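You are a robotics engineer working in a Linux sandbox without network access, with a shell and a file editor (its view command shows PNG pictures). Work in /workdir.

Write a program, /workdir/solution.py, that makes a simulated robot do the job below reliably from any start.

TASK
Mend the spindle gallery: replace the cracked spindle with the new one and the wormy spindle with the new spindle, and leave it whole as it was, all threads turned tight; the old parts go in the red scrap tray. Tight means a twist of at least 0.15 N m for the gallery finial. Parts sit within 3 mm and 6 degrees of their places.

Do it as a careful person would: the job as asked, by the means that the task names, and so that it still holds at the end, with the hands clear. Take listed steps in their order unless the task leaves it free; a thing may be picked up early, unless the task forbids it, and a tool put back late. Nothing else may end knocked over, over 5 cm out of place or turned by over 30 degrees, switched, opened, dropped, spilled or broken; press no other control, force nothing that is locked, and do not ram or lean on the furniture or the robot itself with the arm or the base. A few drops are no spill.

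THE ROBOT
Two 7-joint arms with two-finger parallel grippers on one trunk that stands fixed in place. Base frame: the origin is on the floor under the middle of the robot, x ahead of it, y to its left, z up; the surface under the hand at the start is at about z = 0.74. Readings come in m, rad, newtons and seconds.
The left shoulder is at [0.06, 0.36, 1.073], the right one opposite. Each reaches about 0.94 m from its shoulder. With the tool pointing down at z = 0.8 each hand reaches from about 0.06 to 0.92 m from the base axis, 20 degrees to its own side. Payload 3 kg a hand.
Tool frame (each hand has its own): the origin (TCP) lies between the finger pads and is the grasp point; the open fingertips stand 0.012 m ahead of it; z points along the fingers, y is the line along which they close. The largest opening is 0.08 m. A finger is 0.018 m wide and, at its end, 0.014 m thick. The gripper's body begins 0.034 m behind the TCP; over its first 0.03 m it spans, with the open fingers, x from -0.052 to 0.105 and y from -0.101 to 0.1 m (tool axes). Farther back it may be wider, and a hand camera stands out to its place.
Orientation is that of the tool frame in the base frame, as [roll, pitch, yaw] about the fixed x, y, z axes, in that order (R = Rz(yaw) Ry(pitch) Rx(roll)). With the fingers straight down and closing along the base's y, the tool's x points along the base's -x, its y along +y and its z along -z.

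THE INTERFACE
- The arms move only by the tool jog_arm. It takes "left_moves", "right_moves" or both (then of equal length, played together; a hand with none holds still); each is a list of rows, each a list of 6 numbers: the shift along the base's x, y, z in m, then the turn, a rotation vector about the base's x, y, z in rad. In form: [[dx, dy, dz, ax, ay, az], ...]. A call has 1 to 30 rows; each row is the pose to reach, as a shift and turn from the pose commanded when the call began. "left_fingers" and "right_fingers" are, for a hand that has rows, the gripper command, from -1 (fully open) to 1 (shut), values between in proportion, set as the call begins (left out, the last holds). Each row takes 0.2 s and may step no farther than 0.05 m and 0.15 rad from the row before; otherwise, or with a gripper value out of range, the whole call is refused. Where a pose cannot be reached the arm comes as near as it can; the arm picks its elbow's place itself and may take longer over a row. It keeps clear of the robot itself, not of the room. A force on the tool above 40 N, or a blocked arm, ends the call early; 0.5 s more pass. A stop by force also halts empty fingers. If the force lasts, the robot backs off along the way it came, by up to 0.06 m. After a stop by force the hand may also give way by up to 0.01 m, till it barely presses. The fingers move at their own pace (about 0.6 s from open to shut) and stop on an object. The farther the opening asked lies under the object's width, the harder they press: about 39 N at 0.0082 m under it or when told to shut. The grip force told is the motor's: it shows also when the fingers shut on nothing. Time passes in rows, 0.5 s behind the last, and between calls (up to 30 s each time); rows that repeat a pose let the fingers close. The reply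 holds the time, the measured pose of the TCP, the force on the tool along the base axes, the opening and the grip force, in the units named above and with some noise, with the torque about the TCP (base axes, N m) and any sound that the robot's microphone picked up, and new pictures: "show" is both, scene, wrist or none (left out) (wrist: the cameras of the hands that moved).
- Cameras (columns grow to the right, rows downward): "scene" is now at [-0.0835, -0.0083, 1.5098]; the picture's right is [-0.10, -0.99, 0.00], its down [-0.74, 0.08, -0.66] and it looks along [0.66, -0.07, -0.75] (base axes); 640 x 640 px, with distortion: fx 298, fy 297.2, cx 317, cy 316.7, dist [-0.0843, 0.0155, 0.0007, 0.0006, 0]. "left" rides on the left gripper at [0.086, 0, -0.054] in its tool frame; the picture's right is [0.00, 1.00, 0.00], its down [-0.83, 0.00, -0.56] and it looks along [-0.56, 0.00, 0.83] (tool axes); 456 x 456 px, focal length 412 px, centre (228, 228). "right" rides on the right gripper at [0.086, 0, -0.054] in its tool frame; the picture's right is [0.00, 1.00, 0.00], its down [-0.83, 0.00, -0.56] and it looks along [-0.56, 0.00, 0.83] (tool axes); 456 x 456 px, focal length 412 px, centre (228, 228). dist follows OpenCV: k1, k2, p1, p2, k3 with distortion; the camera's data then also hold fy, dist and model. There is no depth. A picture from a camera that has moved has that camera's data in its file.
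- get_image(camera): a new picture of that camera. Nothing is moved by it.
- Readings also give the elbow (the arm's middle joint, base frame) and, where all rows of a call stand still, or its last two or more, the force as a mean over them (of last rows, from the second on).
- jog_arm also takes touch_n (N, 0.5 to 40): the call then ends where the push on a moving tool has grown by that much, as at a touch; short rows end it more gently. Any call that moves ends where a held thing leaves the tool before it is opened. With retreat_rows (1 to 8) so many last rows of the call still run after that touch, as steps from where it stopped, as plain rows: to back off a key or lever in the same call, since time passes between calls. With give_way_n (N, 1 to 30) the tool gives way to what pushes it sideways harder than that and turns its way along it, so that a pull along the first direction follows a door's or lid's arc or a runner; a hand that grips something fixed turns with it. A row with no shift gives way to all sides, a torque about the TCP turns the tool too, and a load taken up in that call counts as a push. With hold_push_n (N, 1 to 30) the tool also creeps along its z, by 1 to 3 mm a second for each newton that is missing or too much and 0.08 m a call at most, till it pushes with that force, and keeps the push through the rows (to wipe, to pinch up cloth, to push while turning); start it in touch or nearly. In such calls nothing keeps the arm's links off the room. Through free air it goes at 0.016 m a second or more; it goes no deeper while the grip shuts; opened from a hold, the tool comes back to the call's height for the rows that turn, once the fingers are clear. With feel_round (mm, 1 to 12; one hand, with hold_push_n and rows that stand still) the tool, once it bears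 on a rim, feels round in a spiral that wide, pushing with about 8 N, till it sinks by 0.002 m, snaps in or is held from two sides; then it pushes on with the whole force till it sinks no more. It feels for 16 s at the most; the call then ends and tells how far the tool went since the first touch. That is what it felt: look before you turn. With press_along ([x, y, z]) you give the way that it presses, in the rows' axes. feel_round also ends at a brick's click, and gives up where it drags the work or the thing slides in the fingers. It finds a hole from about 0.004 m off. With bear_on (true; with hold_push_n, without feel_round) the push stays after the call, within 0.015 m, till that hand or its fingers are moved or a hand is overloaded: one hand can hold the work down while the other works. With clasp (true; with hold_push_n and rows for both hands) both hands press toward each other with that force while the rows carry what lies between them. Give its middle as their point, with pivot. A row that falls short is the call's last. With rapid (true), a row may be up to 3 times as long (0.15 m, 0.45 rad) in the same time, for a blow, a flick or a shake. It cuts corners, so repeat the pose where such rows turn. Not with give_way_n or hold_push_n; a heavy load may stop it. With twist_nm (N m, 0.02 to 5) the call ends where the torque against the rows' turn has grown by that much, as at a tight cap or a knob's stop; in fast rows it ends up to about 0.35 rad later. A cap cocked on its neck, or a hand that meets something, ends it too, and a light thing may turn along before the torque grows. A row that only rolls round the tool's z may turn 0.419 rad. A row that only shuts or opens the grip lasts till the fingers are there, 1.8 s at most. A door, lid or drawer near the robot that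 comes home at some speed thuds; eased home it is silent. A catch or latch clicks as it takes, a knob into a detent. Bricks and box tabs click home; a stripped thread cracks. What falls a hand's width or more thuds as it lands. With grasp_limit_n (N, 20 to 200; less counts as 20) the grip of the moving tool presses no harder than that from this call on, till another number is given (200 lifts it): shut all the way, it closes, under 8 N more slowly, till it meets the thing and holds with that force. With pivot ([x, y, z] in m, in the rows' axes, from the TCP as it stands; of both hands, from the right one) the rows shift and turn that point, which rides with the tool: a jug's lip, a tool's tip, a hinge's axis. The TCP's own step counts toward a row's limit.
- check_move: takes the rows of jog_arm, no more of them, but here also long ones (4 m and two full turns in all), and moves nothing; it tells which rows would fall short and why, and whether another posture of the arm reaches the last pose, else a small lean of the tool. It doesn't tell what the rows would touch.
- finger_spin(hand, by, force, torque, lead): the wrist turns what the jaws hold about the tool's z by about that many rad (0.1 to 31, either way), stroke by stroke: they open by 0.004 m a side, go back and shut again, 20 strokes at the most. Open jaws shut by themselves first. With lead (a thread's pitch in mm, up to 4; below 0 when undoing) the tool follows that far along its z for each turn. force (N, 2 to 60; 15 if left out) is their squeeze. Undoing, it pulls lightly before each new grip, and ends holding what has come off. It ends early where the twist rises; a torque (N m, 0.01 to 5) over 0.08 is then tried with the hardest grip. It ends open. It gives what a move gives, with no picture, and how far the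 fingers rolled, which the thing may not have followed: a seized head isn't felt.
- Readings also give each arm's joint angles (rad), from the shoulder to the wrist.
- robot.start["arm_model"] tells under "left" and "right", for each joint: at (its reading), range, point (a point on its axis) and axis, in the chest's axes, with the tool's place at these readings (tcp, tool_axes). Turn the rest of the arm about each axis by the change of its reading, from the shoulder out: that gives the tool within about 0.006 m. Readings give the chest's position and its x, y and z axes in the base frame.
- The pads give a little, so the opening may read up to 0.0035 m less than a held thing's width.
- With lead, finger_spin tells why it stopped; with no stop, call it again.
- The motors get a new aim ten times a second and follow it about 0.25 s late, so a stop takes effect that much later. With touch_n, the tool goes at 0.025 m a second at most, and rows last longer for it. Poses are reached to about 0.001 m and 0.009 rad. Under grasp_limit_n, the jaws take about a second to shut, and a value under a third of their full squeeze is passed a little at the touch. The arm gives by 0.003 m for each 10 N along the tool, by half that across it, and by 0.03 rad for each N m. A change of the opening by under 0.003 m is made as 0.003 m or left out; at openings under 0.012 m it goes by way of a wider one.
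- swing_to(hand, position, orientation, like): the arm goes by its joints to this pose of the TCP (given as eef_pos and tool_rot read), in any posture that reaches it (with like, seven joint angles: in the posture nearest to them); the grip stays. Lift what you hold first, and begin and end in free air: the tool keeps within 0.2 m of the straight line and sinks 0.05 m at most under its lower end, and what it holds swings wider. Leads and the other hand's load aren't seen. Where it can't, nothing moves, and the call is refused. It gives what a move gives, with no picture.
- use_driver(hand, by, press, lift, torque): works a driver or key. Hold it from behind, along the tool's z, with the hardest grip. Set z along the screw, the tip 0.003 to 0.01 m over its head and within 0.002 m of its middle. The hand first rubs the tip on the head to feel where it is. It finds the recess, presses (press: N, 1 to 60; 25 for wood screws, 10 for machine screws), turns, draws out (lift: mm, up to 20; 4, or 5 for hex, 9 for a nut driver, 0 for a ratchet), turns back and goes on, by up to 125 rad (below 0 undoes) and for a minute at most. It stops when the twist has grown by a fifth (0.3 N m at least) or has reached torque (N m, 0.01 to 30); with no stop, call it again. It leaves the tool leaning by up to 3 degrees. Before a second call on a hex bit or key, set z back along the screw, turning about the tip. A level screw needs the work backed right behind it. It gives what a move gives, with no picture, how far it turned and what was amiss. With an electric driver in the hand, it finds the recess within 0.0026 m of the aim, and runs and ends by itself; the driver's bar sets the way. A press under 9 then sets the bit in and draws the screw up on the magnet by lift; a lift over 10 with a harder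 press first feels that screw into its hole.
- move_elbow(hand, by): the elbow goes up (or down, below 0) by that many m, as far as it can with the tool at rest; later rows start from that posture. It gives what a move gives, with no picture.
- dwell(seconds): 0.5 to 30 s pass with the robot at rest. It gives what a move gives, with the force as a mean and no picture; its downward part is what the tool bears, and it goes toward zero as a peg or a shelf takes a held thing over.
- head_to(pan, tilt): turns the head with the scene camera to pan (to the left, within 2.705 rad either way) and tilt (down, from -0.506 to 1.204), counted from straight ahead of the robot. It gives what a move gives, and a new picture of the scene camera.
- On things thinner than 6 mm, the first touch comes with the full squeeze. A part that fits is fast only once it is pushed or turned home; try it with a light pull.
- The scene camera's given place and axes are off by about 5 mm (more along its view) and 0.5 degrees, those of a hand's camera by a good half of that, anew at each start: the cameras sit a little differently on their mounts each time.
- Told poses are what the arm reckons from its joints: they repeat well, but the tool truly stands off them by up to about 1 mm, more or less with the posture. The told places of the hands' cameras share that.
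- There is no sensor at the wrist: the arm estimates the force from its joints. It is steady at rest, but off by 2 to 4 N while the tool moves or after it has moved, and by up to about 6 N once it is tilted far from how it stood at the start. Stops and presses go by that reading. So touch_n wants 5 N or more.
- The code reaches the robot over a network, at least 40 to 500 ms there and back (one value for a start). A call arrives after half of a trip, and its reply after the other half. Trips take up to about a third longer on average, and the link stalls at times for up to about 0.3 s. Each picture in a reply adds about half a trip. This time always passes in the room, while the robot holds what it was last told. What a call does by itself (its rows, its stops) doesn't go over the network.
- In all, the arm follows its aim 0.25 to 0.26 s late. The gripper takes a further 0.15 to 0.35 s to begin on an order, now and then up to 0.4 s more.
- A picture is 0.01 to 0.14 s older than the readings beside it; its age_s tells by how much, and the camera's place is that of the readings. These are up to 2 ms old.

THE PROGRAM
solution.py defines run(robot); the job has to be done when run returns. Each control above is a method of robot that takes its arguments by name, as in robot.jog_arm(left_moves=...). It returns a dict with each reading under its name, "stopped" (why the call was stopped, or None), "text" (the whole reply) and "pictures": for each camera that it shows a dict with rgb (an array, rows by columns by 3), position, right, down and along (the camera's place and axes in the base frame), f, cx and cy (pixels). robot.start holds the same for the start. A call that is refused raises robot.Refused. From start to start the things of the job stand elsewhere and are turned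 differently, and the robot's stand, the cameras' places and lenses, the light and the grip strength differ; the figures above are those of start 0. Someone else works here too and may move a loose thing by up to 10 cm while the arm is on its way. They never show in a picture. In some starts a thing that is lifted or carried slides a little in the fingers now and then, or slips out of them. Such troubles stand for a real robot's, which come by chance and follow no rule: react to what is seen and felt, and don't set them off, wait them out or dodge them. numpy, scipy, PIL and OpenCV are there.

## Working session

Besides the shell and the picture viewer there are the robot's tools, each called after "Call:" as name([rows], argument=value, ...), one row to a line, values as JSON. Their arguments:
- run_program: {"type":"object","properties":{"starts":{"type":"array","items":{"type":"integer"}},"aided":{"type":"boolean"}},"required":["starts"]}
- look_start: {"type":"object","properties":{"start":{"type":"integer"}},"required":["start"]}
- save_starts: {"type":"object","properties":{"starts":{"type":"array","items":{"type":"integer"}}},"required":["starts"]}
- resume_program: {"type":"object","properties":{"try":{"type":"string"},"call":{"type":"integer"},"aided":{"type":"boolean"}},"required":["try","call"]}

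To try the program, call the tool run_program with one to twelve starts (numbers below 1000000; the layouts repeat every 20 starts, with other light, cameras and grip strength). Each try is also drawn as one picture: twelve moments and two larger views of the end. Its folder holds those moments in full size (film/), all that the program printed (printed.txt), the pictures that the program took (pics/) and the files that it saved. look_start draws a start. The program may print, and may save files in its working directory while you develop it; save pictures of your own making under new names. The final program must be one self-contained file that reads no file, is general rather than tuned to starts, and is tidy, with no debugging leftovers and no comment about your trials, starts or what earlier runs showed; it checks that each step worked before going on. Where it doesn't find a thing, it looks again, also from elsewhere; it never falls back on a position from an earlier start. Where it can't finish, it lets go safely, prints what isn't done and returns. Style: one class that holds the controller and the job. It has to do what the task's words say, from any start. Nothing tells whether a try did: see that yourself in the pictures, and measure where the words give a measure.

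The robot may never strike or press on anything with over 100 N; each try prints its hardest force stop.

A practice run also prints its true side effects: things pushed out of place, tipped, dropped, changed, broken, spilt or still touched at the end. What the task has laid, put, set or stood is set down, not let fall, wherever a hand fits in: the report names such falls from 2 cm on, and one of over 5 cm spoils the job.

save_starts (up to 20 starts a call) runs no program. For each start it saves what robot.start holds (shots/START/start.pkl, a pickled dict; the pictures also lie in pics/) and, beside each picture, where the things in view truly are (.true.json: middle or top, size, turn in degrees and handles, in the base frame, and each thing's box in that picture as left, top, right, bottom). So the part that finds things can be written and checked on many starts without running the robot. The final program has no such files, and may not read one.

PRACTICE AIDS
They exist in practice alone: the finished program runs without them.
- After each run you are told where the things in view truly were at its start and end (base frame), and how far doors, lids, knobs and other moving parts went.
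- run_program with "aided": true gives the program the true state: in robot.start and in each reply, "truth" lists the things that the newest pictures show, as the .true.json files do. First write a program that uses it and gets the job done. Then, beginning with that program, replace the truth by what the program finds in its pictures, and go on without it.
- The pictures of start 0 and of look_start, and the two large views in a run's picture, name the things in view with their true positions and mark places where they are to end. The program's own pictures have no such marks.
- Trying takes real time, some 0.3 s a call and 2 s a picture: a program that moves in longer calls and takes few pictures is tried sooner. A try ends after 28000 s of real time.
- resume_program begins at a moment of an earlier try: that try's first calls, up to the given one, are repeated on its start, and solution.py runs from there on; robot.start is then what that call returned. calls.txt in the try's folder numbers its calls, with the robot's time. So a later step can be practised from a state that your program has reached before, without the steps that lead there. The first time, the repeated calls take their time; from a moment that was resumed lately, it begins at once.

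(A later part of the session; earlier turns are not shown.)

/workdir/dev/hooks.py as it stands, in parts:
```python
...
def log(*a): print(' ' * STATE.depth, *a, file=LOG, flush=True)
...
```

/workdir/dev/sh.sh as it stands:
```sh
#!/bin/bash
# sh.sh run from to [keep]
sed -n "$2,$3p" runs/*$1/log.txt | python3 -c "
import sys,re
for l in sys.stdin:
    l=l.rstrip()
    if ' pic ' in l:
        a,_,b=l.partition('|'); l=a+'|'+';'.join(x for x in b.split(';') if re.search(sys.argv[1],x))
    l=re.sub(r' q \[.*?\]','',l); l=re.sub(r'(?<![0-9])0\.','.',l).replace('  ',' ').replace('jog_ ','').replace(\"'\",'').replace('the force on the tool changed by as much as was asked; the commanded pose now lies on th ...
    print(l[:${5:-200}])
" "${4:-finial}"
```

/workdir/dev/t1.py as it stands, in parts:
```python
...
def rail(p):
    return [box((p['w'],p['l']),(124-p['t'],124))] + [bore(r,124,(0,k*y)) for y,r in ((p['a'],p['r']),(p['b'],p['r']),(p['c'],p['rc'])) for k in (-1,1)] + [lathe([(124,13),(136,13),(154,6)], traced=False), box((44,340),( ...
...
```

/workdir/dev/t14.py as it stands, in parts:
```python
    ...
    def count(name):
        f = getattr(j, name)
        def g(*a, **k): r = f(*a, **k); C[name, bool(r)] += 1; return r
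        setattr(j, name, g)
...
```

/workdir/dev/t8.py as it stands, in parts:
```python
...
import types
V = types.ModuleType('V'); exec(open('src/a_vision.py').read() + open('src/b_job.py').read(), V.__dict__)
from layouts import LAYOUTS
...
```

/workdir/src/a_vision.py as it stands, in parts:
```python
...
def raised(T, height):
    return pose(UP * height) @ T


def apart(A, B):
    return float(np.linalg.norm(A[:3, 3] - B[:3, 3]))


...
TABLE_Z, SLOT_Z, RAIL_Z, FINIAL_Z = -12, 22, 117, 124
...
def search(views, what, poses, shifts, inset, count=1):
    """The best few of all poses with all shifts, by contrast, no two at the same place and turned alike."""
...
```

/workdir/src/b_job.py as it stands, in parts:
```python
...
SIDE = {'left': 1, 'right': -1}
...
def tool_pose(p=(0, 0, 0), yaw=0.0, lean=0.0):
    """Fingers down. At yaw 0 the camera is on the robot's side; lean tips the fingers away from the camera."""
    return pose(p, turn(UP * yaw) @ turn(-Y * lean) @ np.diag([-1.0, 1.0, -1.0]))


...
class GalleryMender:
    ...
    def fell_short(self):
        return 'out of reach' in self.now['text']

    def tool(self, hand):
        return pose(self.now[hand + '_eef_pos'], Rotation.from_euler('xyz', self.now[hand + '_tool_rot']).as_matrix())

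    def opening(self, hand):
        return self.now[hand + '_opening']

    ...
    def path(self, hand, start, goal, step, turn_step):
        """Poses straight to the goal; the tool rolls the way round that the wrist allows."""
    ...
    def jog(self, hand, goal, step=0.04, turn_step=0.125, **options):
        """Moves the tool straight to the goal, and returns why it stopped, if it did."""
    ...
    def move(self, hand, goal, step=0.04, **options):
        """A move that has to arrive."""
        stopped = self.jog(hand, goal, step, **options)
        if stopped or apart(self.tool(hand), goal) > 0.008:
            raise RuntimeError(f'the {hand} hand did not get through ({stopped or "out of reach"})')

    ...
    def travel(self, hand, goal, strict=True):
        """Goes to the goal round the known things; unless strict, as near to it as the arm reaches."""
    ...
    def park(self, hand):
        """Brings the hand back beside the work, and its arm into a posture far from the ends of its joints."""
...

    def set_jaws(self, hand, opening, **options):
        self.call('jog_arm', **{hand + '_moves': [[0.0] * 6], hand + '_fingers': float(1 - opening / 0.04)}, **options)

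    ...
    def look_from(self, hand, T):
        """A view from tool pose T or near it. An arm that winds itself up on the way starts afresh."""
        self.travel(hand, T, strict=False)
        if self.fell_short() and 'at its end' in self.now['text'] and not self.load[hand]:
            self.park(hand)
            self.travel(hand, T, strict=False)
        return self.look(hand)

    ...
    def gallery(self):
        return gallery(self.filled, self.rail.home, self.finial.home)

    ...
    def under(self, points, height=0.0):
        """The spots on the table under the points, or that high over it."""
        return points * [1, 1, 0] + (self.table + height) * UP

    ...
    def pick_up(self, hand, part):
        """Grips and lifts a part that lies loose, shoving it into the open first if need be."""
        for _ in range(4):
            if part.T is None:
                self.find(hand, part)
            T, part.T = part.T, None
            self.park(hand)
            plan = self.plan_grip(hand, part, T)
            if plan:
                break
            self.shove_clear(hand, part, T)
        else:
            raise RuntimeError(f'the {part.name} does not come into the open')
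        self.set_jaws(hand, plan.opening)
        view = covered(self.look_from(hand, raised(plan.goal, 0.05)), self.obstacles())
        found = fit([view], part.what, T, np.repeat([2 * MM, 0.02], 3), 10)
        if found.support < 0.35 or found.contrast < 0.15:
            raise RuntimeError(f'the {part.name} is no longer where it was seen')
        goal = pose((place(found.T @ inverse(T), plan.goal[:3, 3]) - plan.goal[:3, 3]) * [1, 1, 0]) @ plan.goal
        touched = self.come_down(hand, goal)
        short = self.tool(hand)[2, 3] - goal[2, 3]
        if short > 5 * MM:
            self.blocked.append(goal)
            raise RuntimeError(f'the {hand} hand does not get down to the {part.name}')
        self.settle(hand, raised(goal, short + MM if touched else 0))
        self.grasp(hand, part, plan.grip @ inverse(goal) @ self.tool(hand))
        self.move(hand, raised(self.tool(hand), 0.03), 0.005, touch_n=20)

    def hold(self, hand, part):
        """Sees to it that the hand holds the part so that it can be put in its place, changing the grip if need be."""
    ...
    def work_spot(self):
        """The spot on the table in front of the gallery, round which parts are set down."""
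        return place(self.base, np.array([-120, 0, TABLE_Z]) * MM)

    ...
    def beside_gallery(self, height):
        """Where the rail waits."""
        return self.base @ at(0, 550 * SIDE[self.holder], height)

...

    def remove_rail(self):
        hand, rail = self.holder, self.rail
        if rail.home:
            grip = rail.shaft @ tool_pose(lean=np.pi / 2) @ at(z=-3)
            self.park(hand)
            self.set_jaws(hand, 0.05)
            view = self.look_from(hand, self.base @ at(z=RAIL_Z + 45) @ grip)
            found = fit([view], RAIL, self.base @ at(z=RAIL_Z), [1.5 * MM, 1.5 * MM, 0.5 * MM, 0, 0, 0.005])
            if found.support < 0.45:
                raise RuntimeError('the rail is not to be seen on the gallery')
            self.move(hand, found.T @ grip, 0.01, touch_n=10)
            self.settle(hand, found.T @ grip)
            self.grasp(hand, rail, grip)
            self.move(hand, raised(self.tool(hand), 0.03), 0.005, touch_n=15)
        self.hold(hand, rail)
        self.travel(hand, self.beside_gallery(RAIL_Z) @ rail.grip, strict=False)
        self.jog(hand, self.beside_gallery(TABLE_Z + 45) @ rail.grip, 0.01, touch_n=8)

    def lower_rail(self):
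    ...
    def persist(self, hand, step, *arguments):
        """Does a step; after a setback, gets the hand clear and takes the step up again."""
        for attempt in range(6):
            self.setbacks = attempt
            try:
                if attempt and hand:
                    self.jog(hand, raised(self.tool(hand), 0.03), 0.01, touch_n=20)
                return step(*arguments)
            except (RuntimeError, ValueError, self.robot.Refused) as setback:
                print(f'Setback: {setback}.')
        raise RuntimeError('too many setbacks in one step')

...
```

View /workdir/runs/031_start85/film.png

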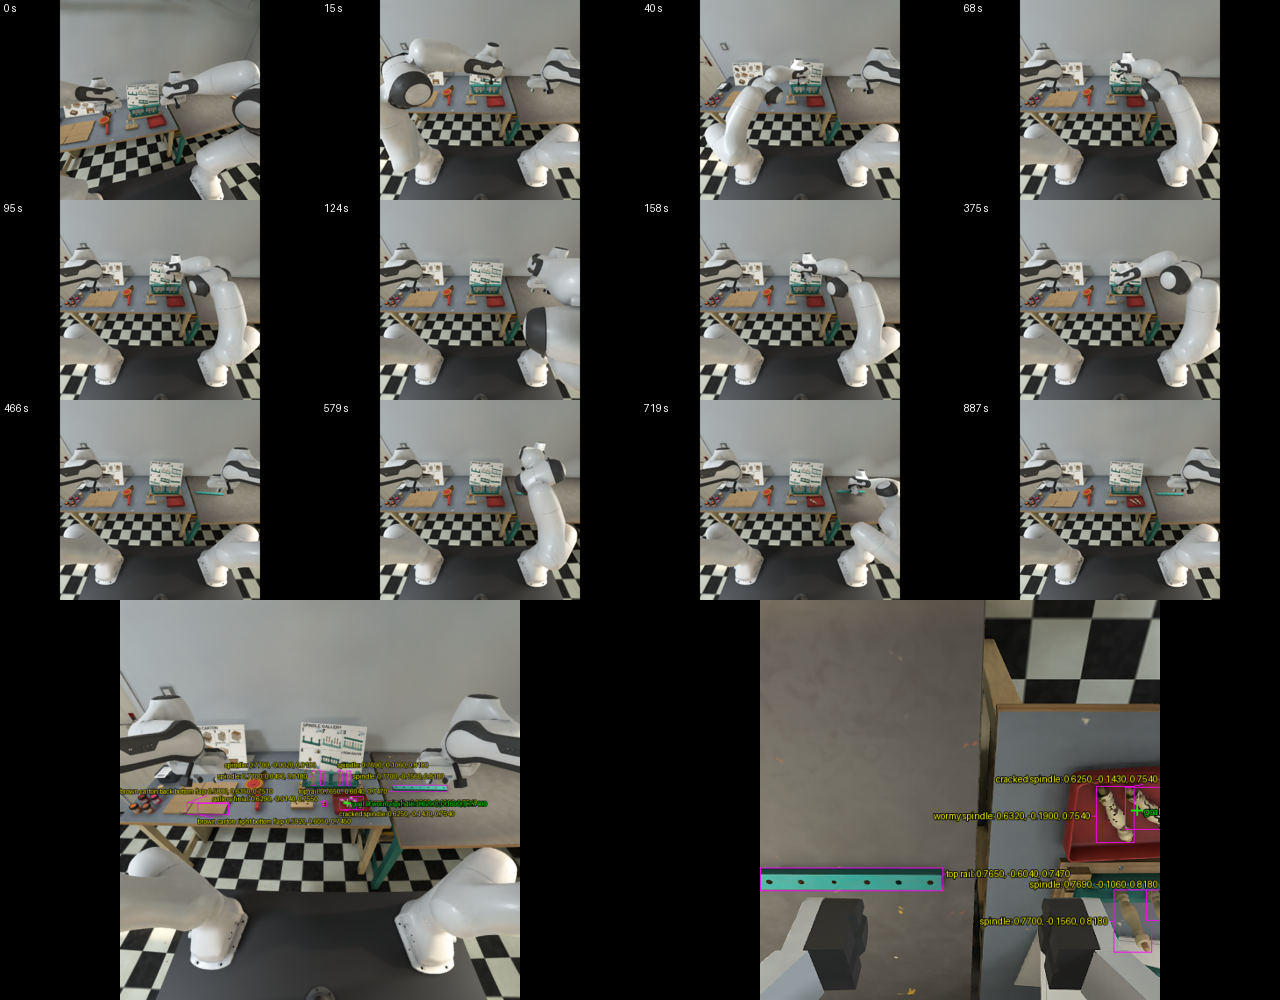

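```bash
cd /workdir && dev/sh.sh 031_start85 231 258 "rail" 260; echo; dev/sh.sh 031_start85 840 890 "rail" 330
```

```text
 > remove_rail
 > park right
   #124 375.0s r n3 -> [.6282, -.0141, .922] [3.141, .001, -1.833] F [1.0, -2.3, 1.6] Tz .04 o .0386 .2
   #125 378.2s r n13 -> [.4204, -.4104, 1.0991] [3.136, .002, 3.135] F [1.0, .0, 1.7] Tz .03 o .0386 .0
   #126 380.0s swin r n0 {position: [.42, -.41, 1.1], orientation: [3.141592653589793, .0, 3.141592653589793], like: [.6, -.75, -.6, 2.55, -.45, 1.27, .3]} -> [.4202, -.4095, 1.1002] [-3.139, .002, -3.14] F [.1, -.5, 2.3] Tz -.07 o .0386 .1
  #127 381.2s r n1 {right_fingers: -.25} -> [.42, -.4098, 1.1003] [-3.139, .004, -3.14] F [.6, -.8, 1.3] Tz -.07 o .0496 .1
  #128 384.6s r n14 -> [.7691, -.0541, .9223] [3.138, -.005, -1.572] F [-1.3, -.7, .7] Tz .08 o .0496 .0
  #129 385.4s r n1 -> [.7687, -.0548, .9165] [3.14, -.002, -1.576] F [-1.4, -1.6, 2.6] Tz .16 o .0496 .1
  #130 pic right | top rail [.769, -.054, .869] y-90 t0
   fit teal <[ .7678 -.0542 .8692] h-.1 t.0> s.96 c1.00
  #131 388.0s r n5 {touch_n: 10} -> [.7676, -.0538, .8723] [3.14, .007, -1.567] F [1.6, -3.4, .6] Tz -.16 o .0496 .0
  #132 388.8s r n1 -> [.7679, -.0549, .8725] [-3.135, -.003, -1.576] F [.7, -2.5, 1.0] Tz -.19 o .0496 .1
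  #133 389.6s r n1 -> [.768, -.0534, .8726] [3.14, -.003, -1.576] F [-.7, -.9, 1.3] Tz -.18 o .0496 .1
  #134 390.5s r n1 -> [.7675, -.0545, .8717] [3.14, -.002, -1.576] F [-.9, -1.7, 1.2] Tz -.13 o .0496 .1
  #135 391.3s r n1 -> [.7675, -.0545, .8717] [3.14, -.002, -1.576] F [-1.0, -1.7, 1.2] Tz -.11 o .0496 .1
  #136 392.1s r n1 -> [.7679, -.0543, .8721] [3.14, -.003, -1.576] F [.3, -.5, 1.1] Tz -.09 o .0496 .1
 > grasp right top rail <[.  .  .003] h-90.0 t180.0>
   #137 394.0s r n1 {right_fingers: 1.0, grasp_limit_n: 200} -> [.7679, -.054, .8724] [3.14, -.002, -1.569] F [-.8, -.6, -.2] Tz -.09 o .0339 32.9
  #138 396.0s r n7 {touch_n: 15} -> [.7679, -.0538, .9028] [3.14, -.002, -1.569] F [-1.1, -1.6, -.8] Tz .07 o .0339 33.2
 > hold right top rail
  #139 397.2s r n1 -> [.7678, -.0535, .9126] [3.14, -.002, -1.569] F [-.1, -1.3, .0] Tz .17 o .0339 33.1
  #140 402.3s r n22 -> [.7686, -.5804, .9113] [3.138, -.002, -1.576] F [-.9, .1, -.6] Tz .15 o .0339 33.3
  #141 403.1s r n1 -> [.7685, -.6041, .9119] [-3.136, .0, -1.565] F [.9, -1.6, .4] Tz -.07 o .0339 32.9
  #142 404.1s r n2 -> [.7684, -.6057, .8718] [3.14, -.002, -1.576] F [.9, -1.7, .5] Tz -.03 o .0339 33.4
  #143 408.4s r n9 {touch_n: 8} -> [.7685, -.6039, .7879] [3.14, .007, -1.574] F [-.1, -2.7, 2.6] Tz -.04 o .0 24.9 !! stopped in row 9 (right hand): the held thing left the tool; the commanded pose is now the measured one
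  #144 409.9s dwel r n0 {seconds: 1.0} -> [.7685, -.6038, .7878] [3.138, .007, -1.574] F [-.1, -2.8, 2.6] Tz -.05 o .0 25.0
 XX remove_rail the top rail slipped out of the right hand
  #145 411.7s r n4 {touch_n: 20} -> [.7687, -.6038, .8176] [3.138, .007, -1.574] F [.4, .5, .7] Tz -.17 o .0 25.2

 > refit_rail
 > lower_rail
  > hold right top rail
   #399 816.5s r n5 -> [.7679, -.6033, .8903] [3.134, -.002, -1.576] F [-.4, -1.5, -.5] Tz -.04 o .0339 32.6
   #400 821.6s r n22 -> [.728, -.0762, .9215] [-3.14, -.003, -1.578] F [.4, .5, .4] Tz -.03 o .0338 32.8
   #401 822.5s r n1 -> [.7252, -.0515, .9232] [-3.14, -.003, -1.578] F [-.6, -1.1, .4] Tz .05 o .0338 33.1
   #402 pic right | top rail [.725, -.052, .914] y-90 t0
  > measure_load right ns
    fit teal <[ .7251 -.0525 .9184] h-.3 t.5> s.52 c.56
    fit teal <[ .7242 -.0568 .9149] h-.0 t1.7> s.56 c.73
    fit teal <[ .7248 -.0505 .9167] h-.1 t1.6> s.47 c.53
    fit teal <[ .7248 -.0422 .9168] h-.2 t1.2> s.41 c.55
    fit teal <[ .7242 -.0486 .9146] h-.0 t1.7> s.58 c.71
    fit teal <[ .7241 -.0512 .9146] h-.0 t1.7> s.59 c.71
    fit teal <[ .7241 -.0525 .9147] h.0 t1.7> s.58 c.73
    fit teal <[ .7241 -.0535 .9145] h-.1 t1.1> s.58 c.75
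    fit teal <[ .7241 -.0567 .9148] h.0 t1.7> s.57 c.74
    fit teal <[ .7241 -.0591 .9148] h.0 t1.7> s.60 c.73
    fit teal <[ .7241 -.0609 .9148] h-.0 t1.5> s.52 c.73
    fit teal <[ .7242 -.0625 .9151] h.1 t1.9> s.52 c.70
    fit teal <[ .7241 -.0646 .915 ] h.0 t1.8> s.51 c.75
  < load <[ .7241 -.0591 .9148] h.0 t1.7> tcp in part [.0011 .0074 .0086] lean .001
   #403 824.0s r n2 -> [.7424, -.0488, .9237] [-3.138, .011, -1.573] F [.6, .1, .4] Tz -.17 o .0338 33.3 !! right hand out of reach, approached as far as the arm can: row 1 (row 1: joint 1 at its end (1 is at the shoulder); short by .006 m and .0 rad)
   #404 pic right | top rail [.742, -.05, .914] y-90 t1
  > measure_load right ns
    fit teal <[ .7413 -.056  .9151] h.4 t1.2> s.52 c.80
    fit teal <[ .7412 -.055  .9147] h.2 t.4> s.49 c.88
    fit teal <[ .741 -.0471 .9142] h-.0 t.7> s.72 c.91
    fit teal <[ .741 -.0603 .914 ] h-.0 t.7> s.68 c.91
    fit teal <[ .741 -.0389 .9142] h-.1 t.6> s.67 c.90
    fit teal <[ .741 -.0411 .9142] h-.1 t.6> s.69 c.92
    fit teal <[ .741 -.0427 .9142] h-.1 t.6> s.71 c.92
    fit teal <[ .741 -.0452 .9142] h-.1 t.6> s.74 c.92
    fit teal <[ .741 -.0473 .9141] h-.1 t.7> s.73 c.92
    fit teal <[ .741 -.0499 .9141] h-.1 t.6> s.80 c.92
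    fit teal <[ .741 -.0503 .9141] h-.1 t.6> s.80 c.92
    fit teal <[ .741 -.0528 .9141] h-.1 t.6> s.71 c.92
    fit teal <[ .741 -.0557 .914 ] h-.1 t.7> s.72 c.92
  < load <[ .741 -.0503 .9141] h-.1 t.6> tcp in part [.0014 .0016 .0096] lean .001
  > measure_base [2]
    fit teal <[ .7685 -.0537 .7518] h-.3 t.0> s.86 c.97
    fit teal <[ .7724 -.0523 .7516] h-.1 t.0> s.19 c.03
    fit teal <[ .7685 -.0537 .7518] h-.3 t.0> s.87 c.97
    fit teal <[ .7685 -.0537 .7517] h-.3 t.0> s.85 c.97
    fit teal <[ .7685 -.0538 .7519] h-.3 t.0> s.87 c.97
  < measure_base <[ .7685 -.0537 .7518] h-.3 t.0>
   #405 827.5s r n2 -> [.7431, -.0487, .9229] [-3.136, .011, -1.573] F [.9, -2.4, .5] Tz -.09 o .0338 33.1 !! right hand out of reach, approached as far as the arm can: row 1 (row 1: joint 1 at its end (1 is at the shoulder); short by .016 m and .0 rad)
  XX lower_rail the right hand did not get through (out of reach)
  #406 828.8s r n4 {touch_n: 20} -> [.7434, -.0512, .9375] [-3.136, .01, -1.581] F [-.3, -1.4, -.8] Tz .07 o .0338 33.0 !! right hand out of reach, approached as far as the arm can: row 3 (row 3: joint 1 at its end (1 is at the shoulder); short by .008 m and .0 rad)
 > refit_rail
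 > lower_rail
```

```bash
cd /workdir && dev/sh.sh 031_start85 300 316 "rail" 260; dev/sh.sh 031_start85 352 362 "rail" 260;  dev/sh.sh 031_start85 408 420 "rail" 260; dev/sh.sh 031_start85 468 478 "rail" 260
```

```text
  > come_down right <[ .7675 -.6034 .7536] h-90.3 t180.0>
    #164 448.9s r n5 {touch_n: 7} -> [.7667, -.6035, .762] [3.142, .0, -1.578] F [.1, -.3, 2.0] Tz .1 o .0447 .2
    #165 450.6s r n5 {touch_n: 6} -> [.7672, -.6039, .7539] [3.142, .0, -1.578] F [-.6, -2.1, 2.1] Tz -.03 o .0447 .1
  < come_down False
   #166 451.4s r n1 -> [.7684, -.603, .7538] [3.142, .0, -1.578] F [-1.4, -1.2, 2.3] Tz -.16 o .0447 .2
   #167 452.2s r n1 -> [.7665, -.6035, .7535] [3.142, .0, -1.578] F [-.4, -.8, 1.3] Tz -.1 o .0447 .1
   #168 453.0s r n1 -> [.7677, -.603, .7535] [3.142, .0, -1.578] F [-1.1, -.8, 1.6] Tz -.1 o .0447 .1
   #169 453.8s r n1 -> [.7676, -.6031, .7536] [3.142, .0, -1.578] F [-1.0, -.7, 1.4] Tz -.12 o .0447 .0
  > grasp right top rail <[.   .0003 .006 ] h-90.1 t179.9>
    #170 455.0s r n1 {right_fingers: 1.0, grasp_limit_n: 200} -> [.7676, -.6031, .7534] [3.142, -.002, -1.578] F [-1.0, -1.2, 1.5] Tz -.08 o .0339 33.4
   #171 457.0s r n7 {touch_n: 20} -> [.7678, -.6034, .7837] [3.142, .0, -1.578] F [.0, -1.6, -1.0] Tz -.34 o .0339 32.5
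  #172 458.4s r n4 -> [.7684, -.6046, .8741] [-3.14, -.002, -1.569] F [-.3, -.6, .8] Tz -.09 o .0 25.5 !! heard: thud stopped in row 4 (right hand): the held thing left the tool; the commanded pose is now the measured one
  #173 460.0s dwel r n0 {seconds: 1.0} -> [.7685, -.6044, .8744] [-3.14, -.002, -1.569] F [.4, .0, 1.3] Tz -.14 o .0 25.7
 XX remove_rail the top rail slipped out of the right hand
  #174 461.8s r n4 {touch_n: 20} -> [.7683, -.6047, .9038] [-3.14, -.002, -1.569] F [-.3, -1.4, .1] Tz -.02 o .0 25.6
 > remove_rail
 > hold right top rail
    #190 497.8s swin r n0 {position: [.42, -.41, 1.1], orientation: [3.141592653589793, .0, 3.141592653589793], like: [.6, -.75, -.6, 2.55, -.45, 1.27, .3]} -> [.4205, -.4097, 1.1007] [3.14, .002, -3.14] F [-.2, -1.3, .8] Tz -.11 o .0796 .1
  > plan_grip right top rail <[ .7763 -.6058 .748 ] h174.7 t179.5>
  < plan <[ .7763 -.6058 .754 ] h-95.3 t180.0> cost .17 lean 1.57 open .045 [.  .  .006]
   #192 499.8s r n1 {right_fingers: -.125} -> [.4206, -.4097, 1.1006] [3.14, .0, -3.138] F [-.3, -1.4, .7] Tz -.14 o .0445 .1
   #193 502.9s r n12 -> [.7761, -.6059, .9214] [-3.14, .004, -1.665] F [.7, -.9, .7] Tz .1 o .0445 .1
   #194 504.1s r n3 -> [.7772, -.6064, .8058] [-3.14, -.002, -1.663] F [-1.0, -1.2, 2.4] Tz .07 o .0445 .0
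   #195 pic right | top rail [.738, -.595, .747] y-95 t0
    fit teal <[ .777 -.6058 .7481] h174.7 t179.5> s.04 c.00
  XX pick_up the top rail is no longer where it was seen
  #196 506.1s r n4 {touch_n: 20} -> [.776, -.6062, .8344] [-3.142, -.002, -1.663] F [-1.2, -1.4, -.1] Tz .02 o .0445 .0
 > remove_rail
   #218 545.0s r n1 -> [.6847, -.5803, .7536] [-3.14, .0, -1.674] F [.1, -2.3, 1.8] Tz -.02 o .0445 .0
   #219 545.8s r n1 -> [.6847, -.5804, .7536] [3.141, .0, -1.674] F [.0, -2.2, 1.8] Tz -.03 o .0445 .0
   #220 546.6s r n1 -> [.6857, -.5814, .7534] [3.141, .0, -1.674] F [.0, -1.1, 2.0] Tz -.03 o .0445 .0
   #221 547.4s r n1 -> [.6847, -.5814, .7538] [-3.14, .0, -1.674] F [-.6, -.5, 1.9] Tz -.04 o .0445 .1
  > grasp right top rail <[-.0002 -.0005 .0064] h-89.9 t179.9>
    #222 549.0s r n1 {right_fingers: 1.0, grasp_limit_n: 200} -> [.6847, -.581, .7535] [-3.141, .0, -1.681] F [-.2, -1.1, 1.5] Tz -.02 o .0339 33.4
   #223 551.0s r n7 {touch_n: 20} -> [.6848, -.5809, .783] [-3.14, .0, -1.681] F [-1.0, -1.4, .8] Tz -.29 o .0339 32.9
  #224 553.1s r n6 -> [.7684, -.6049, .8749] [-3.141, .003, -1.567] F [-.6, -.7, 1.3] Tz -.05 o .0138 .0 !! heard: thud stopped in row 6 (right hand): the held thing left the tool; the commanded pose is now the measured one
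  #225 554.6s dwel r n0 {seconds: 1.0} -> [.7683, -.6049, .8749] [-3.14, .003, -1.567] F [-.6, -.9, 1.4] Tz -.04 o .0 23.8
 XX remove_rail the top rail slipped out of the right hand
  #226 556.5s r n4 {touch_n: 20} -> [.7681, -.6048, .9046] [-3.14, .003, -1.567] F [2.4, -1.6, .3] Tz .04 o .0 23.6
 > remove_rail
 > hold right top rail
   #250 601.0s r n1 -> [.7725, -.6051, .7535] [3.142, .0, -1.55] F [.3, -1.6, 1.8] Tz -.04 o .0454 .1
   #251 601.7s r n1 -> [.7734, -.6064, .7535] [3.142, .0, -1.55] F [.4, -.6, 3.0] Tz .04 o .0454 .0
   #252 602.5s r n1 -> [.7725, -.6062, .7537] [-3.14, -.001, -1.55] F [-.1, -.7, 1.1] Tz .1 o .0454 .0
   #253 603.3s r n1 -> [.7724, -.6051, .7537] [3.142, .0, -1.55] F [.6, -.6, 1.4] Tz .12 o .0454 .1
  > grasp right top rail <[-.0004 .0006 .006 ] h-90.1 t179.9>
    #254 604.5s r n1 {right_fingers: 1.0, grasp_limit_n: 200} -> [.7724, -.6051, .7537] [-3.14, .0, -1.55] F [.2, -1.4, .4] Tz .14 o .0339 33.0
   #255 606.6s r n7 {touch_n: 20} -> [.7724, -.6055, .7836] [3.142, .0, -1.55] F [-.2, -.4, -1.3] Tz -.04 o .0339 33.1
  #256 608.0s r n4 -> [.7684, -.6044, .8752] [-3.14, -.002, -1.567] F [.8, -1.5, 1.2] Tz -.34 o .0339 33.1
  #257 612.0s r n9 {touch_n: 8} -> [.7686, -.6028, .7912] [-3.14, -.002, -1.576] F [-.1, -1.5, 1.8] Tz .0 o .0339 32.5
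 > replace_spindle cracked spindle 102
 > scrap_spindle cracked spindle 102
```

```bash
cd /workdir && grep -E "#(126|128|136|138|141|143|190|193|248|254|257|399|400|401|403|405) " runs/031_start85/log.txt | sed -E 's/ F \[.*\] Tz [-0-9.]+//' | cut -c1-250; python3 - <<'E'
import pickle
s=pickle.load(open('/workdir/shots/1000/start.pkl','rb')) if __import__('os').path.exists('/workdir/shots/1000/start.pkl') else None
print(s['arm_model']['right']['range'])
E
for r in 031_start89 031_start82 031_start84; do echo $r; grep -A12 "> lower_rail" runs/$r/log.txt | grep "#" | sed -E 's/ F \[.*\] Tz [-0-9.]+//' | cut -c1-200 | tail -2; done
```

```text
     #126 380.0s swin r n0 {'position': [0.42, -0.41, 1.1], 'orientation': [3.141592653589793, 0.0, 3.141592653589793], 'like': [0.6, -0.75, -0.6, 2.55, -0.45, 1.27, 0.3]} -> [0.4202, -0.4095, 1.1002] [-3.139, 0.002, -3.14] o 0.0386 0.1 q [0.6, -0.8,
    #128 384.6s jog_ r n14  -> [0.7691, -0.0541, 0.9223] [3.138, -0.005, -1.572] o 0.0496 0.0 q [0.7, 1.0, -0.5, 1.0, 0.4, 1.2, -1.3]
    #136 392.1s jog_ r n1  -> [0.7679, -0.0543, 0.8721] [3.14, -0.003, -1.576] o 0.0496 0.1 q [0.7, 1.0, -0.4, 1.1, 0.4, 1.1, -1.3]
    #138 396.0s jog_ r n7 {'touch_n': 15} -> [0.7679, -0.0538, 0.9028] [3.14, -0.002, -1.569] o 0.0339 33.2 q [0.7, 1.0, -0.4, 1.1, 0.4, 1.2, -1.3]
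    #141 403.1s jog_ r n1  -> [0.7685, -0.6041, 0.9119] [-3.136, 0.0, -1.565] o 0.0339 32.9 q [0.0, 0.9, -0.6, 1.3, 0.5, 1.1, -2.1]
    #143 408.4s jog_ r n9 {'touch_n': 8} -> [0.7685, -0.6039, 0.7879] [3.14, 0.007, -1.574] o 0.0 24.9 q [0.0, 1.1, -0.5, 1.2, 0.6, 1.0, -2.1] !! stopped in row 9 (right hand): the held thing left the tool; the commanded pose is now the measured one
       #190 497.8s swin r n0 {'position': [0.42, -0.41, 1.1], 'orientation': [3.141592653589793, 0.0, 3.141592653589793], 'like': [0.6, -0.75, -0.6, 2.55, -0.45, 1.27, 0.3]} -> [0.4205, -0.4097, 1.1007] [3.14, 0.002, -3.14] o 0.0796 0.1 q [0.6, -0.8,
      #193 502.9s jog_ r n12  -> [0.7761, -0.6059, 0.9214] [-3.14, 0.004, -1.665] o 0.0445 0.1 q [0.1, 0.9, -0.7, 1.2, 0.6, 1.2, -2.1]
       #248 599.4s jog_ r n4 {'touch_n': 6} -> [0.7733, -0.6062, 0.754] [3.142, 0.0, -1.55] o 0.0454 0.1 q [2.3, -1.3, -2.3, 1.1, -0.9, 1.1, -1.6]
       #254 604.5s jog_ r n1 {'right_fingers': 1.0, 'grasp_limit_n': 200} -> [0.7724, -0.6051, 0.7537] [-3.14, 0.0, -1.55] o 0.0339 33.0 q [2.3, -1.3, -2.3, 1.1, -0.9, 1.1, -1.6]
    #257 612.0s jog_ r n9 {'touch_n': 8} -> [0.7686, -0.6028, 0.7912] [-3.14, -0.002, -1.576] o 0.0339 32.5 q [2.3, -1.2, -2.3, 1.2, -0.9, 1.1, -1.5]
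     #399 816.5s jog_ r n5  -> [0.7679, -0.6033, 0.8903] [3.134, -0.002, -1.576] o 0.0339 32.6 q [2.2, -1.1, -2.2, 1.2, -0.8, 1.2, -1.5]
     #400 821.6s jog_ r n22  -> [0.728, -0.0762, 0.9215] [-3.14, -0.003, -1.578] o 0.0338 32.8 q [2.9, -1.0, -2.1, 1.4, -0.9, 1.3, -0.7]
     #401 822.5s jog_ r n1  -> [0.7252, -0.0515, 0.9232] [-3.14, -0.003, -1.578] o 0.0338 33.1 q [2.9, -1.2, -1.9, 1.3, -1.1, 1.4, -0.7]
     #403 824.0s jog_ r n2  -> [0.7424, -0.0488, 0.9237] [-3.138, 0.011, -1.573] o 0.0338 33.3 q [2.9, -1.4, -1.6, 1.2, -1.4, 1.6, -0.7] !! right hand out of reach, approached as far as the arm can: row 1 (row 1: joint 1 at its end (1 is at the shoul
     #405 827.5s jog_ r n2  -> [0.7431, -0.0487, 0.9229] [-3.136, 0.011, -1.573] o 0.0338 33.1 q [2.9, -1.5, -1.6, 1.2, -1.5, 1.6, -0.7] !! right hand out of reach, approached as far as the arm can: row 1 (row 1: joint 1 at its end (1 is at the shoul
[[-2.86234, 2.86234], [-1.72788, 1.72788], [-2.86234, 2.86234], [0.10472, 3.03687], [-2.86234, 2.86234], [-0.57596, 3.12414], [-3.64774, 2.07694]]
031_start89
     #312 749.7s jog_ r n1  -> [0.6764, -0.0552, 0.9203] [-3.14, 0.002, -1.567] o 0.034 32.2 q [0.9, 0.6, -0.5, 1.6, 0.4, 1.0, -1.3]
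     #313 pic right | sp [0.72, -0.106, 0.818] y-90 t0; sp [0.72, -0.003, 0.818] y-89 t0; sp [0.719, 0.047, 0.818] y-90 t0; sp [0.72, -0.156, 0.818] y-90 t0; top rail [0.676, -0.055, 0.917] y-90 t0; f
031_start82
         #333 789.9s jog_ r n13  -> [0.7085, -0.759, 1.0548] [3.049, -0.037, -1.982] o 0.08 0.1 q [-0.4, 1.1, -0.6, 0.5, 0.5, 1.7, -1.8] !! right hand out of reach, approached as far as the arm can: r
         #334 pic right | sp [0.72, -0.158, 0.818] y115 t0; sp [0.719, -0.053, 0.818] y-90 t0; sp [0.719, -0.004, 0.818] y-81 t0; sp [0.719, -0.207, 0.818] y-90 t0; top rail [0.718, -0.655, 0.747] y-9
031_start84
     #273 649.6s jog_ r n1  -> [0.5738, 0.0448, 0.9203] [3.137, 0.002, -1.569] o 0.0339 25.3 q [1.1, 0.5, -0.5, 1.8, 0.3, 0.9, -1.1]
     #274 pic right | sp [0.62, -0.007, 0.818] y-90 t0; sp [0.62, 0.096, 0.818] y-90 t0; sp [0.619, 0.147, 0.818] y-90 t0; sp [0.62, -0.058, 0.818] y-90 t0; top rail [0.574, 0.046, 0.912] y-90 t0; fin
```

```bash
cd /workdir && sed -n 419,470p runs/031_start85/log.txt | grep "#" | grep -v " pic " | sed -E 's/ F \[.*\] Tz [-0-9.]+//; s/\{.position.*\}//' | cut -c1-230; grep "#398\|#39[0-9] " runs/031_start85/calls.txt | head -3; grep -n "^39[5-9]\|^ *39[5-9]" runs/031_start85/calls.txt | cut -c1-150
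```

```text
         #227 557.3s jog_ r n1  -> [0.7676, -0.605, 0.9213] [-3.141, 0.003, -1.567] o 0.0 23.9 q [2.2, -1.0, -2.2, 1.2, -0.8, 1.3, -1.6]
         #228 560.7s jog_ r n13  -> [0.4202, -0.4102, 1.1006] [-3.142, -0.002, 3.14] o 0.0 23.8 q [0.6, -0.8, -0.6, 2.5, -0.4, 1.3, 0.3]
        #229 562.1s jog_ r n1 {'right_fingers': -1.0} -> [0.4204, -0.4103, 1.1007] [-3.142, -0.002, 3.14] o 0.0794 0.1 q [0.6, -0.8, -0.6, 2.5, -0.4, 1.3, 0.3]
        #230 566.0s jog_ r n13  -> [0.7491, -0.732, 1.0483] [-3.14, 0.005, -1.679] o 0.0794 0.1 q [2.5, -1.1, -2.5, 0.5, -0.6, 1.7, -1.9] !! right hand out of reach, approached as far as the arm can: row 13 (row 13: the arm is str
        #232 567.4s jog_ r n13  -> [0.7488, -0.727, 1.0492] [3.129, -0.004, -1.737] o 0.0794 0.1 q [2.5, -1.1, -2.5, 0.4, -0.6, 1.7, -1.8] !! right hand out of reach, approached as far as the arm can: row 1 (row 1: joint 3 at its 
         #233 571.0s jog_ r n12  -> [0.4189, -0.4101, 1.0994] [-3.135, 0.005, 3.138] o 0.0794 0.0 q [0.5, -0.7, -0.6, 2.6, -0.4, 1.2, 0.2]
        #234 574.4s jog_ r n10  -> [0.7133, -0.5751, 1.083] [3.137, -0.384, -3.135] o 0.0794 0.1 q [-0.1, 1.0, -0.7, 0.5, 0.4, 2.1, -0.4] !! right hand out of reach, approached as far as the arm can: row 9 (row 9: the arm is stret
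        #236 576.5s jog_ r n4  -> [0.6026, -0.603, 1.0323] [3.135, 0.105, -3.138] o 0.0794 0.0 q [0.7, 0.3, -1.2, 2.0, 0.5, 1.0, -0.7]
        #238 579.5s jog_ r n11  -> [0.7308, -0.4718, 1.0477] [-3.138, -0.004, 1.834] o 0.0794 0.0 q [0.7, 0.8, -1.2, 1.5, 0.7, 1.4, 0.8]
       #240 584.3s jog_ r n11  -> [0.42, -0.4098, 1.0992] [-3.14, 0.002, -3.135] o 0.0794 0.2 q [2.2, 0.8, -2.4, 2.5, 0.5, 1.3, -0.6]
       #241 589.0s swin r n0  -> [0.4203, -0.4104, 1.1009] [-3.14, 0.0, 3.136] o 0.0794 0.1 q [0.6, -0.8, -0.6, 2.5, -0.4, 1.3, 0.3]
      #243 590.8s jog_ r n1 {'right_fingers': -0.125} -> [0.4203, -0.4101, 1.1008] [-3.138, -0.002, 3.138] o 0.0454 0.2 q [0.6, -0.8, -0.6, 2.5, -0.4, 1.3, 0.3]
      #244 594.2s jog_ r n13  -> [0.7726, -0.6048, 0.9209] [3.138, 0.002, -1.539] o 0.0454 0.1 q [2.3, -1.0, -2.2, 1.2, -0.8, 1.3, -1.6]
      #245 595.4s jog_ r n3  -> [0.7732, -0.6072, 0.8045] [3.142, 0.0, -1.55] o 0.0454 0.0 q [2.3, -1.2, -2.3, 1.2, -0.9, 1.1, -1.6]
       #247 598.0s jog_ r n5 {'touch_n': 7} -> [0.7722, -0.6047, 0.7614] [3.142, 0.0, -1.55] o 0.0454 0.0 q [2.3, -1.3, -2.3, 1.1, -0.9, 1.1, -1.6]
       #248 599.4s jog_ r n4 {'touch_n': 6} -> [0.7733, -0.6062, 0.754] [3.142, 0.0, -1.55] o 0.0454 0.1 q [2.3, -1.3, -2.3, 1.1, -0.9, 1.1, -1.6]
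      #249 600.1s jog_ r n1  -> [0.7726, -0.6053, 0.7538] [-3.14, -0.001, -1.55] o 0.0454 0.1 q [2.3, -1.3, -2.3, 1.1, -0.9, 1.1, -1.6]
      #250 601.0s jog_ r n1  -> [0.7725, -0.6051, 0.7535] [3.142, 0.0, -1.55] o 0.0454 0.1 q [2.3, -1.3, -2.3, 1.1, -0.9, 1.1, -1.6]
      #251 601.7s jog_ r n1  -> [0.7734, -0.6064, 0.7535] [3.142, 0.0, -1.55] o 0.0454 0.0 q [2.3, -1.3, -2.3, 1.1, -0.9, 1.1, -1.6]
      #252 602.5s jog_ r n1  -> [0.7725, -0.6062, 0.7537] [-3.14, -0.001, -1.55] o 0.0454 0.0 q [2.3, -1.3, -2.3, 1.1, -0.9, 1.1, -1.6]
395:395 806.9 s get_image
396:396 809.7 s jog_arm
397:397 809.8 s get_image
398:398 814.4 s jog_arm
399:399 816.5 s jog_arm
```

```bash
cd /workdir && cat > dev/t40.py <<'E'
import re,glob,sys,collections
import numpy as np
C=collections.defaultdict(list)
for f in sorted(glob.glob('runs/0[23]*_start*/log.txt')):
    stack={}
    for l in open(f):
        m=re.match(r'( *)> (\w+)',l)
        if m:
            d=len(m.group(1)); stack={k:v for k,v in stack.items() if k<d}; stack[d]=m.group(2)
            if m.group(2)=='grasp': C['last']=[l.strip()[:40]]; C['pend']=[1]
        m=re.search(r'#(\d+) .* ([lr]) n\d+ .* q \[(.*?)\]',l)
        if m and C['pend']:
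            q=np.array(eval(m.group(3))); C['pend']=[]
            name=' '.join(C['last'][0].split()[2:4])+(' pick' if 'pick_up' in stack.values() else '')
            C[name].append((f[5:-8],q))
for k,v in C.items():
    if k in('last','pend'): continue
    Q=np.array([q for _,q in v]); print(k,len(v),Q.min(0),Q.max(0))
    print('   flipped',[(f,list(q[:3])) for f,q in v if abs(q[0])>1.9 or abs(q[2])>1.9][:8])
E
python3 dev/t40.py 2>&1 | sed 's/np.float64//g' | cut -c1-420
```

```text
right finial 68 [-0.3  0.5  0.4  1.1 -0.7  0.8 -3.5] [ 0.2  1.   0.8  1.9 -0.4  1.2 -1.7]
   flipped []
right top 58 [ 0.7 -1.2 -2.   1.1 -1.   0.8 -1.5] [ 2.9  1.  -0.4  1.9  0.5  1.2 -0.7]
   flipped [('020_start69', [(2.9), (-1.2), (-2.0)])]
right top pick 31 [ 0.6 -1.3 -2.4  1.1 -1.2  0.5 -2.3] [ 2.4  0.9 -0.5  2.4  0.9  1.1 -0.9]
   flipped [('020_start60', [(2.2), (-1.0), (-2.4)]), ('020_start64', [(2.3), (-0.8), (-2.4)]), ('020_start69', [(2.1), (-1.3), (-2.1)]), ('020_start70', [(2.4), (-0.6), (-2.4)]), ('021_start33', [(2.1), (-0.9), (-2.4)]), ('021_start51', [(2.1), (-0.9), (-2.4)]), ('022_start39', [(1.9), (-0.9), (-2.3)]), ('022_start39', [(2.2), (-0.8), (-2.4)])]
left cracked 57 [-0.3  0.5 -0.9  1.7 -2.  -0.3  0.8] [ 1.1  0.9  0.6  2.2 -0.2  0.4  2.1]
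   flipped []
left new 112 [-0.   0.2 -0.7  2.2 -1.8 -0.1  0.5] [ 1.1  0.5  0.3  2.6 -0.1  0.2  1.9]
   flipped []
left wormy 56 [ 0.8  0.6 -0.6  1.2 -1.3  0.1  1. ] [ 1.   1.1 -0.2  2.  -0.2  0.5  1.9]
   flipped []
right finial pick 125 [ 0.7 -0.8 -2.6  1.5 -1.2 -0.2 -2.3] [ 2.6  0.9 -0.   2.5  1.1  1.2  1.2]
   flipped [('022_start60', [(2.6), (-0.7), (-2.6)]), ('022_start60', [(2.5), (-0.8), (-2.5)])]
left cracked pick 15 [ 0.8 -0.9 -2.1  1.5 -0.5  0.2 -2.6] [ 2.5  1.  -0.3  2.3  1.4  1.4  0.7]
   flipped [('023_start53', [(2.5), (-0.9), (-2.1)])]
left wormy pick 11 [ 0.9  0.6 -0.4  1.4 -2.4  0.3 -2.6] [ 1.2  1.  -0.3  2.1  0.5  0.8  1.1]
   flipped []
left new pick 22 [ 0.6 -0.9 -2.3  1.7 -2.8 -0.1 -2.6] [ 2.2  0.9 -0.1  2.6  1.6  1.2  0.7]
   flipped [('020_start64', [(2.2), (-0.8), (-2.3)]), ('022_start64', [(2.2), (-0.9), (-2.2)])]
```

```bash
cd /workdir && python3 - <<'E'
s=open('src/b_job.py').read()
def rep(a,b):
    global s
    assert s.count(a)==1,(s.count(a),a)
    s=s.replace(a,b)
rep("""        return 'out of reach' in self.now['text']

""","""        return 'out of reach' in self.now['text']

    def wound_up(self):
        \"\"\"Whether the last call fell short because a joint came to its end.\"\"\"
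        return self.fell_short() and 'at its end' in self.now['text']

""")
rep("""        if self.fell_short() and 'at its end' in self.now['text'] and not self.load[hand]:""","""        if self.wound_up() and not self.load[hand]:""")
rep("""    def set_jaws(self, hand, opening, **options):""","""    def unfold(self, hand):
        \"\"\"Brings the arm from its rest out over the work, a posture from which it gets to all sides and back.\"\"\"
        self.park(hand)
        self.travel(hand, tool_pose(self.under(self.work_spot(), 0.25), SIDE[hand] * np.pi / 4), strict=False)

    def set_jaws(self, hand, opening, **options):""")
rep("""            T, part.T = part.T, None
            self.park(hand)
""","""            T, part.T = part.T, None
            self.unfold(hand)
""")
rep("""            self.move(hand, raised(self.tool(hand), 0.03), 0.005, touch_n=15)
        self.hold(hand, rail)
""","""            self.move(hand, raised(self.tool(hand), 0.03), 0.005, touch_n=15)
        elif not self.load[hand] and apart(rail.last_seen, self.beside_gallery(RAIL_Z)) < 0.13:
            return
        self.hold(hand, rail)
""")
rep("""    def remove_rail(self):
""","""    def remove_rail(self):
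        \"\"\"Takes the rail off and holds it low beside the gallery. If it slips out there, it may lie till needed.\"\"\"
""")
rep("""        for attempt in range(6):
            self.setbacks = attempt
            try:
                if attempt and hand:
                    self.jog(hand, raised(self.tool(hand), 0.03), 0.01, touch_n=20)
""","""        for attempt in range(8):
            self.setbacks = attempt
            try:
                if attempt and hand:
                    wound_up = self.wound_up()
                    self.jog(hand, raised(self.tool(hand), 0.03), 0.01, touch_n=20)
                    if wound_up:
                        self.park(hand)
""")
open('src/b_job.py','w').write(s)
E
cat dev/hooks.py; cat dev/x_force.py
```

```text
# ================================================================ DEV HOOKS (not in the final program)
import functools, pickle, sys, traceback
np.set_printoptions(precision=4, suppress=True, linewidth=250)
LOG = open('log.txt', 'w')
STATE = NS(job=None, calls=0, truth=None, depth=0, drop=None, pics=[])
def log(*a): print(' ' * STATE.depth, *a, file=LOG, flush=True)
def _short(v):
    if isinstance(v, np.ndarray) and v.shape == (4, 4): return '<%s h%.1f t%.1f>' % (v[:3, 3].round(4), np.degrees(heading(v)), np.degrees(tilt(v)))
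    if isinstance(v, NS) and hasattr(v, 'support'): return '%s s%.2f c%.2f' % (_short(v.T), v.support, v.contrast)
    if isinstance(v, NS): return getattr(v, 'name', getattr(v, 'tint', 'ns'))
    if isinstance(v, (list, tuple)) and len(v) and isinstance(v[0], (NS, np.ndarray)): return '[%d]' % len(v)
    if isinstance(v, float): return '%.4f' % v
    return str(v)[:150]
def _truth(keys=('finial', 'rail', 'spindle', 'base', 'red scrap')):
    return '; '.join('%s %s y%d t%d' % (o['name'].replace('gallery ', '').replace('spindle', 'sp'), o['centre'], o['yaw'], o['tilt']) for o in STATE.truth or []
                     if 'centre' in o and any(k in o['name'] for k in keys) and 'leaflet' not in o['name'])
def _drop(robot, kw):
    """practice only: lets the held part go once it has been carried STATE.drop[name] metres"""
    hand = 'left' if 'left_moves' in kw else 'right'
    part = STATE.job.load[hand]
    if not part or hand + '_fingers' in kw: return None
    left = STATE.drop(part)
    if left is None: return None
    rows = np.array(kw[hand + '_moves']); way = np.cumsum(np.linalg.norm(np.diff(np.vstack([np.zeros(6), rows])[:, :3], axis=0), axis=1))
    if way[-1] < left[0]: left[0] -= way[-1]; return None
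    k = int(np.searchsorted(way, left[0])); left[0] = np.inf
    job = STATE.job; start = job.tool(hand)
    poses = [pose(start[:3, 3] + r[:3], turn(r[3:]) @ start[:3, :3]) for r in rows]
    k = max(0, k - 1)
    if k: job.now = robot.jog_arm(**job.rows(hand, poses[:k])); STATE.calls += 1
    log('DROP', part.name, _short(job.held(hand)))
    job.now = robot.jog_arm(**job.rows(hand, poses[k:k + 4]), **{hand + '_fingers': float(1 - (part.width + 0.012) / 0.04)}); STATE.calls += 2
    r = robot.jog_arm(**{hand + '_moves': [[0.0] * 6] * 4}); r = robot.jog_arm(**{hand + '_moves': [[0.0] * 6], hand + '_fingers': 1.0}); STATE.calls += 1; r['stopped'] = 'the held thing left the tool'
    return r
class _Robot:
    def __init__(self, robot): self._r = robot; self.start = robot.start; self.Refused = robot.Refused
    def __getattr__(self, name):
        def f(**kw):
            r = _drop(self._r, kw) if name == 'jog_arm' and STATE.drop else None
            if r is None: r = getattr(self._r, name)(**kw); STATE.calls += 1
            if name == 'get_image': STATE.pics.append(r['pictures'][kw['camera']])
            if name == 'get_image':
                STATE.truth = r.get('truth'); log('  #%d pic %s | %s' % (STATE.calls, kw['camera'], _truth()))
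            elif name == 'check_move':
                if 'every row is in reach' not in r['text']: log('  #%d check' % STATE.calls, r['text'][:200])
            elif 'time' in r:
                h = kw.get('hand') or ('left' if 'left_moves' in kw else 'right')
                extra = {k: v for k, v in kw.items() if not k.endswith('_moves') and k != 'hand'}
                more = [l for l in r['text'].split('\n') if not l.startswith(('left_', 'right_', 'chest', 'head', 'time')) and 'joints allow' not in l]
                log('  #%d %.1fs %s %s n%d %s ->' % (STATE.calls, r['time'], name[:4], h[0], len(kw.get(h + '_moves', [])), extra or ''), r[h + '_eef_pos'], r[h + '_tool_rot'], 'F', r[h + '_ft_force'], 'Tz', r[h + '_torque'][2], 'o', r[h + '_opening'], r[h + '_gripper_force'], 'q', np.round(r[h + '_joint angles'], 1).tolist(), *(['!!'] + more if more else []))
            return r
        return f
def _wrap(fn, name, skip=0):
    @functools.wraps(fn)
    def f(*a, **k):
        if skip: log('> %s' % name, *[_short(v) for v in a[skip:]])
        STATE.depth += 1
        try: r = fn(*a, **k)
        except RuntimeError as e:
            if not getattr(e, 'seen', 0): log('XX', name, e); e.seen = 1
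            raise
        finally: STATE.depth -= 1
        if name == 'measure_load':
            p = a[0].load[a[1]]; log('< load', _short(a[0].held(a[1])), 'tcp in part', p.grip[:3, 3], 'lean %.3f' % np.arctan2(p.grip[0, 2], -p.grip[2, 2]))
        elif name == 'calibrate': log('< mount', a[0].mount[a[1]], _short(a[0].base))
        elif name == 'rate_spindles': log('<', {k: '%.3f/%.0f/%s' % (b.share, b.length * 1e3, b.seated) for k, b in r.items()})
        elif name == 'seek_tray': log('< scrap', [_short(T @ at(z=44)) for T in a[0].scrap])
        elif name == 'seek': log('< seek', _short(r[0]))
        elif name == 'find': log('< find', _short(a[2].T))
        elif name == 'plan_grip' and r: log('< plan', _short(r.goal), 'cost %.2f lean %.2f open %.3f' % (r.cost, grip_lean(inverse(a[2].shaft) @ r.grip), r.opening), r.grip[:3, 3])
        elif r is not None: log('< %s' % name, _short(r))
        return r
    return f
_QUIET = {'grips', 'persist', 'can_visit', 'path', 'rows', 'route', 'call', 'tool', 'opening', 'held', 'bearing', 'roll', 'in_reach', 'jog', 'move', 'settle', 'travel', 'set_jaws', 'check_loads', 'fell_short', 'has_room', 'is_bare', 'misfit', 'spots_round', 'shoves', 'way_to_lay', 'work_spot', 'in_tray', 'beside_gallery', 'mend', 'look_past_load', 'look', 'look_from', 'look_at_gallery', 'gallery', 'obstacles', 'clearance', 'past_load', 'round_poses', 'best_pose', 'run', 'middle_yaw', 'model', 'hang', 'porch', 'under'}
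for _n, _f in list(vars(GalleryMender).items()):
    if callable(_f) and not _n.startswith('_') and _n not in _QUIET: setattr(GalleryMender, _n, _wrap(_f, _n, 1))
_mend = GalleryMender.mend
def mend(self):
    try: _mend(self)
    except Exception:
        log(traceback.format_exc()); raise
GalleryMender.mend = mend
locate = _wrap(locate, 'locate')
_fit = fit
def fit(views, what, T, *a, **k):
    r = _fit(views, what, T, *a, **k)
    if sys._getframe(1).f_code.co_name != 'locate': log('   fit', what.tint, _short(r))
    return r
def run(robot):
    STATE.job = GalleryMender(_Robot(robot))
    try: STATE.job.run()
    except Exception as e:
        log(traceback.format_exc()); print('CRASH', repr(e)[:200])

_persist = GalleryMender.persist
def _p(self, hand, step, *a):
    STATE.step = step.__name__ + (str(a[1]) if len(a) > 1 else '')
    return _persist(self, hand, step, *a)
GalleryMender.persist = _p
_run = run
def run(robot):
    rng = np.random.default_rng(int(np.asarray(robot.start['pictures']['scene']['rgb']).sum()))
    reach = {'remove_finial': 0.25, 'remove_rail': 0.6, 'scrap_spindle102': 0.2, 'fit_spindle102': 0.25, 'scrap_spindle-52': 0.2, 'fit_spindle-52': 0.35, 'refit_rail': 0.7, 'refit_finial': 0.35}
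    plan = {k: [rng.uniform(0.02, reach[k])] for k in rng.choice(list(reach), 3, replace=False)}
    print('plan', {str(k): round(v[0], 2) for k, v in plan.items()})
    STATE.drop = lambda part: plan.get(STATE.step)
    _run(robot)
```

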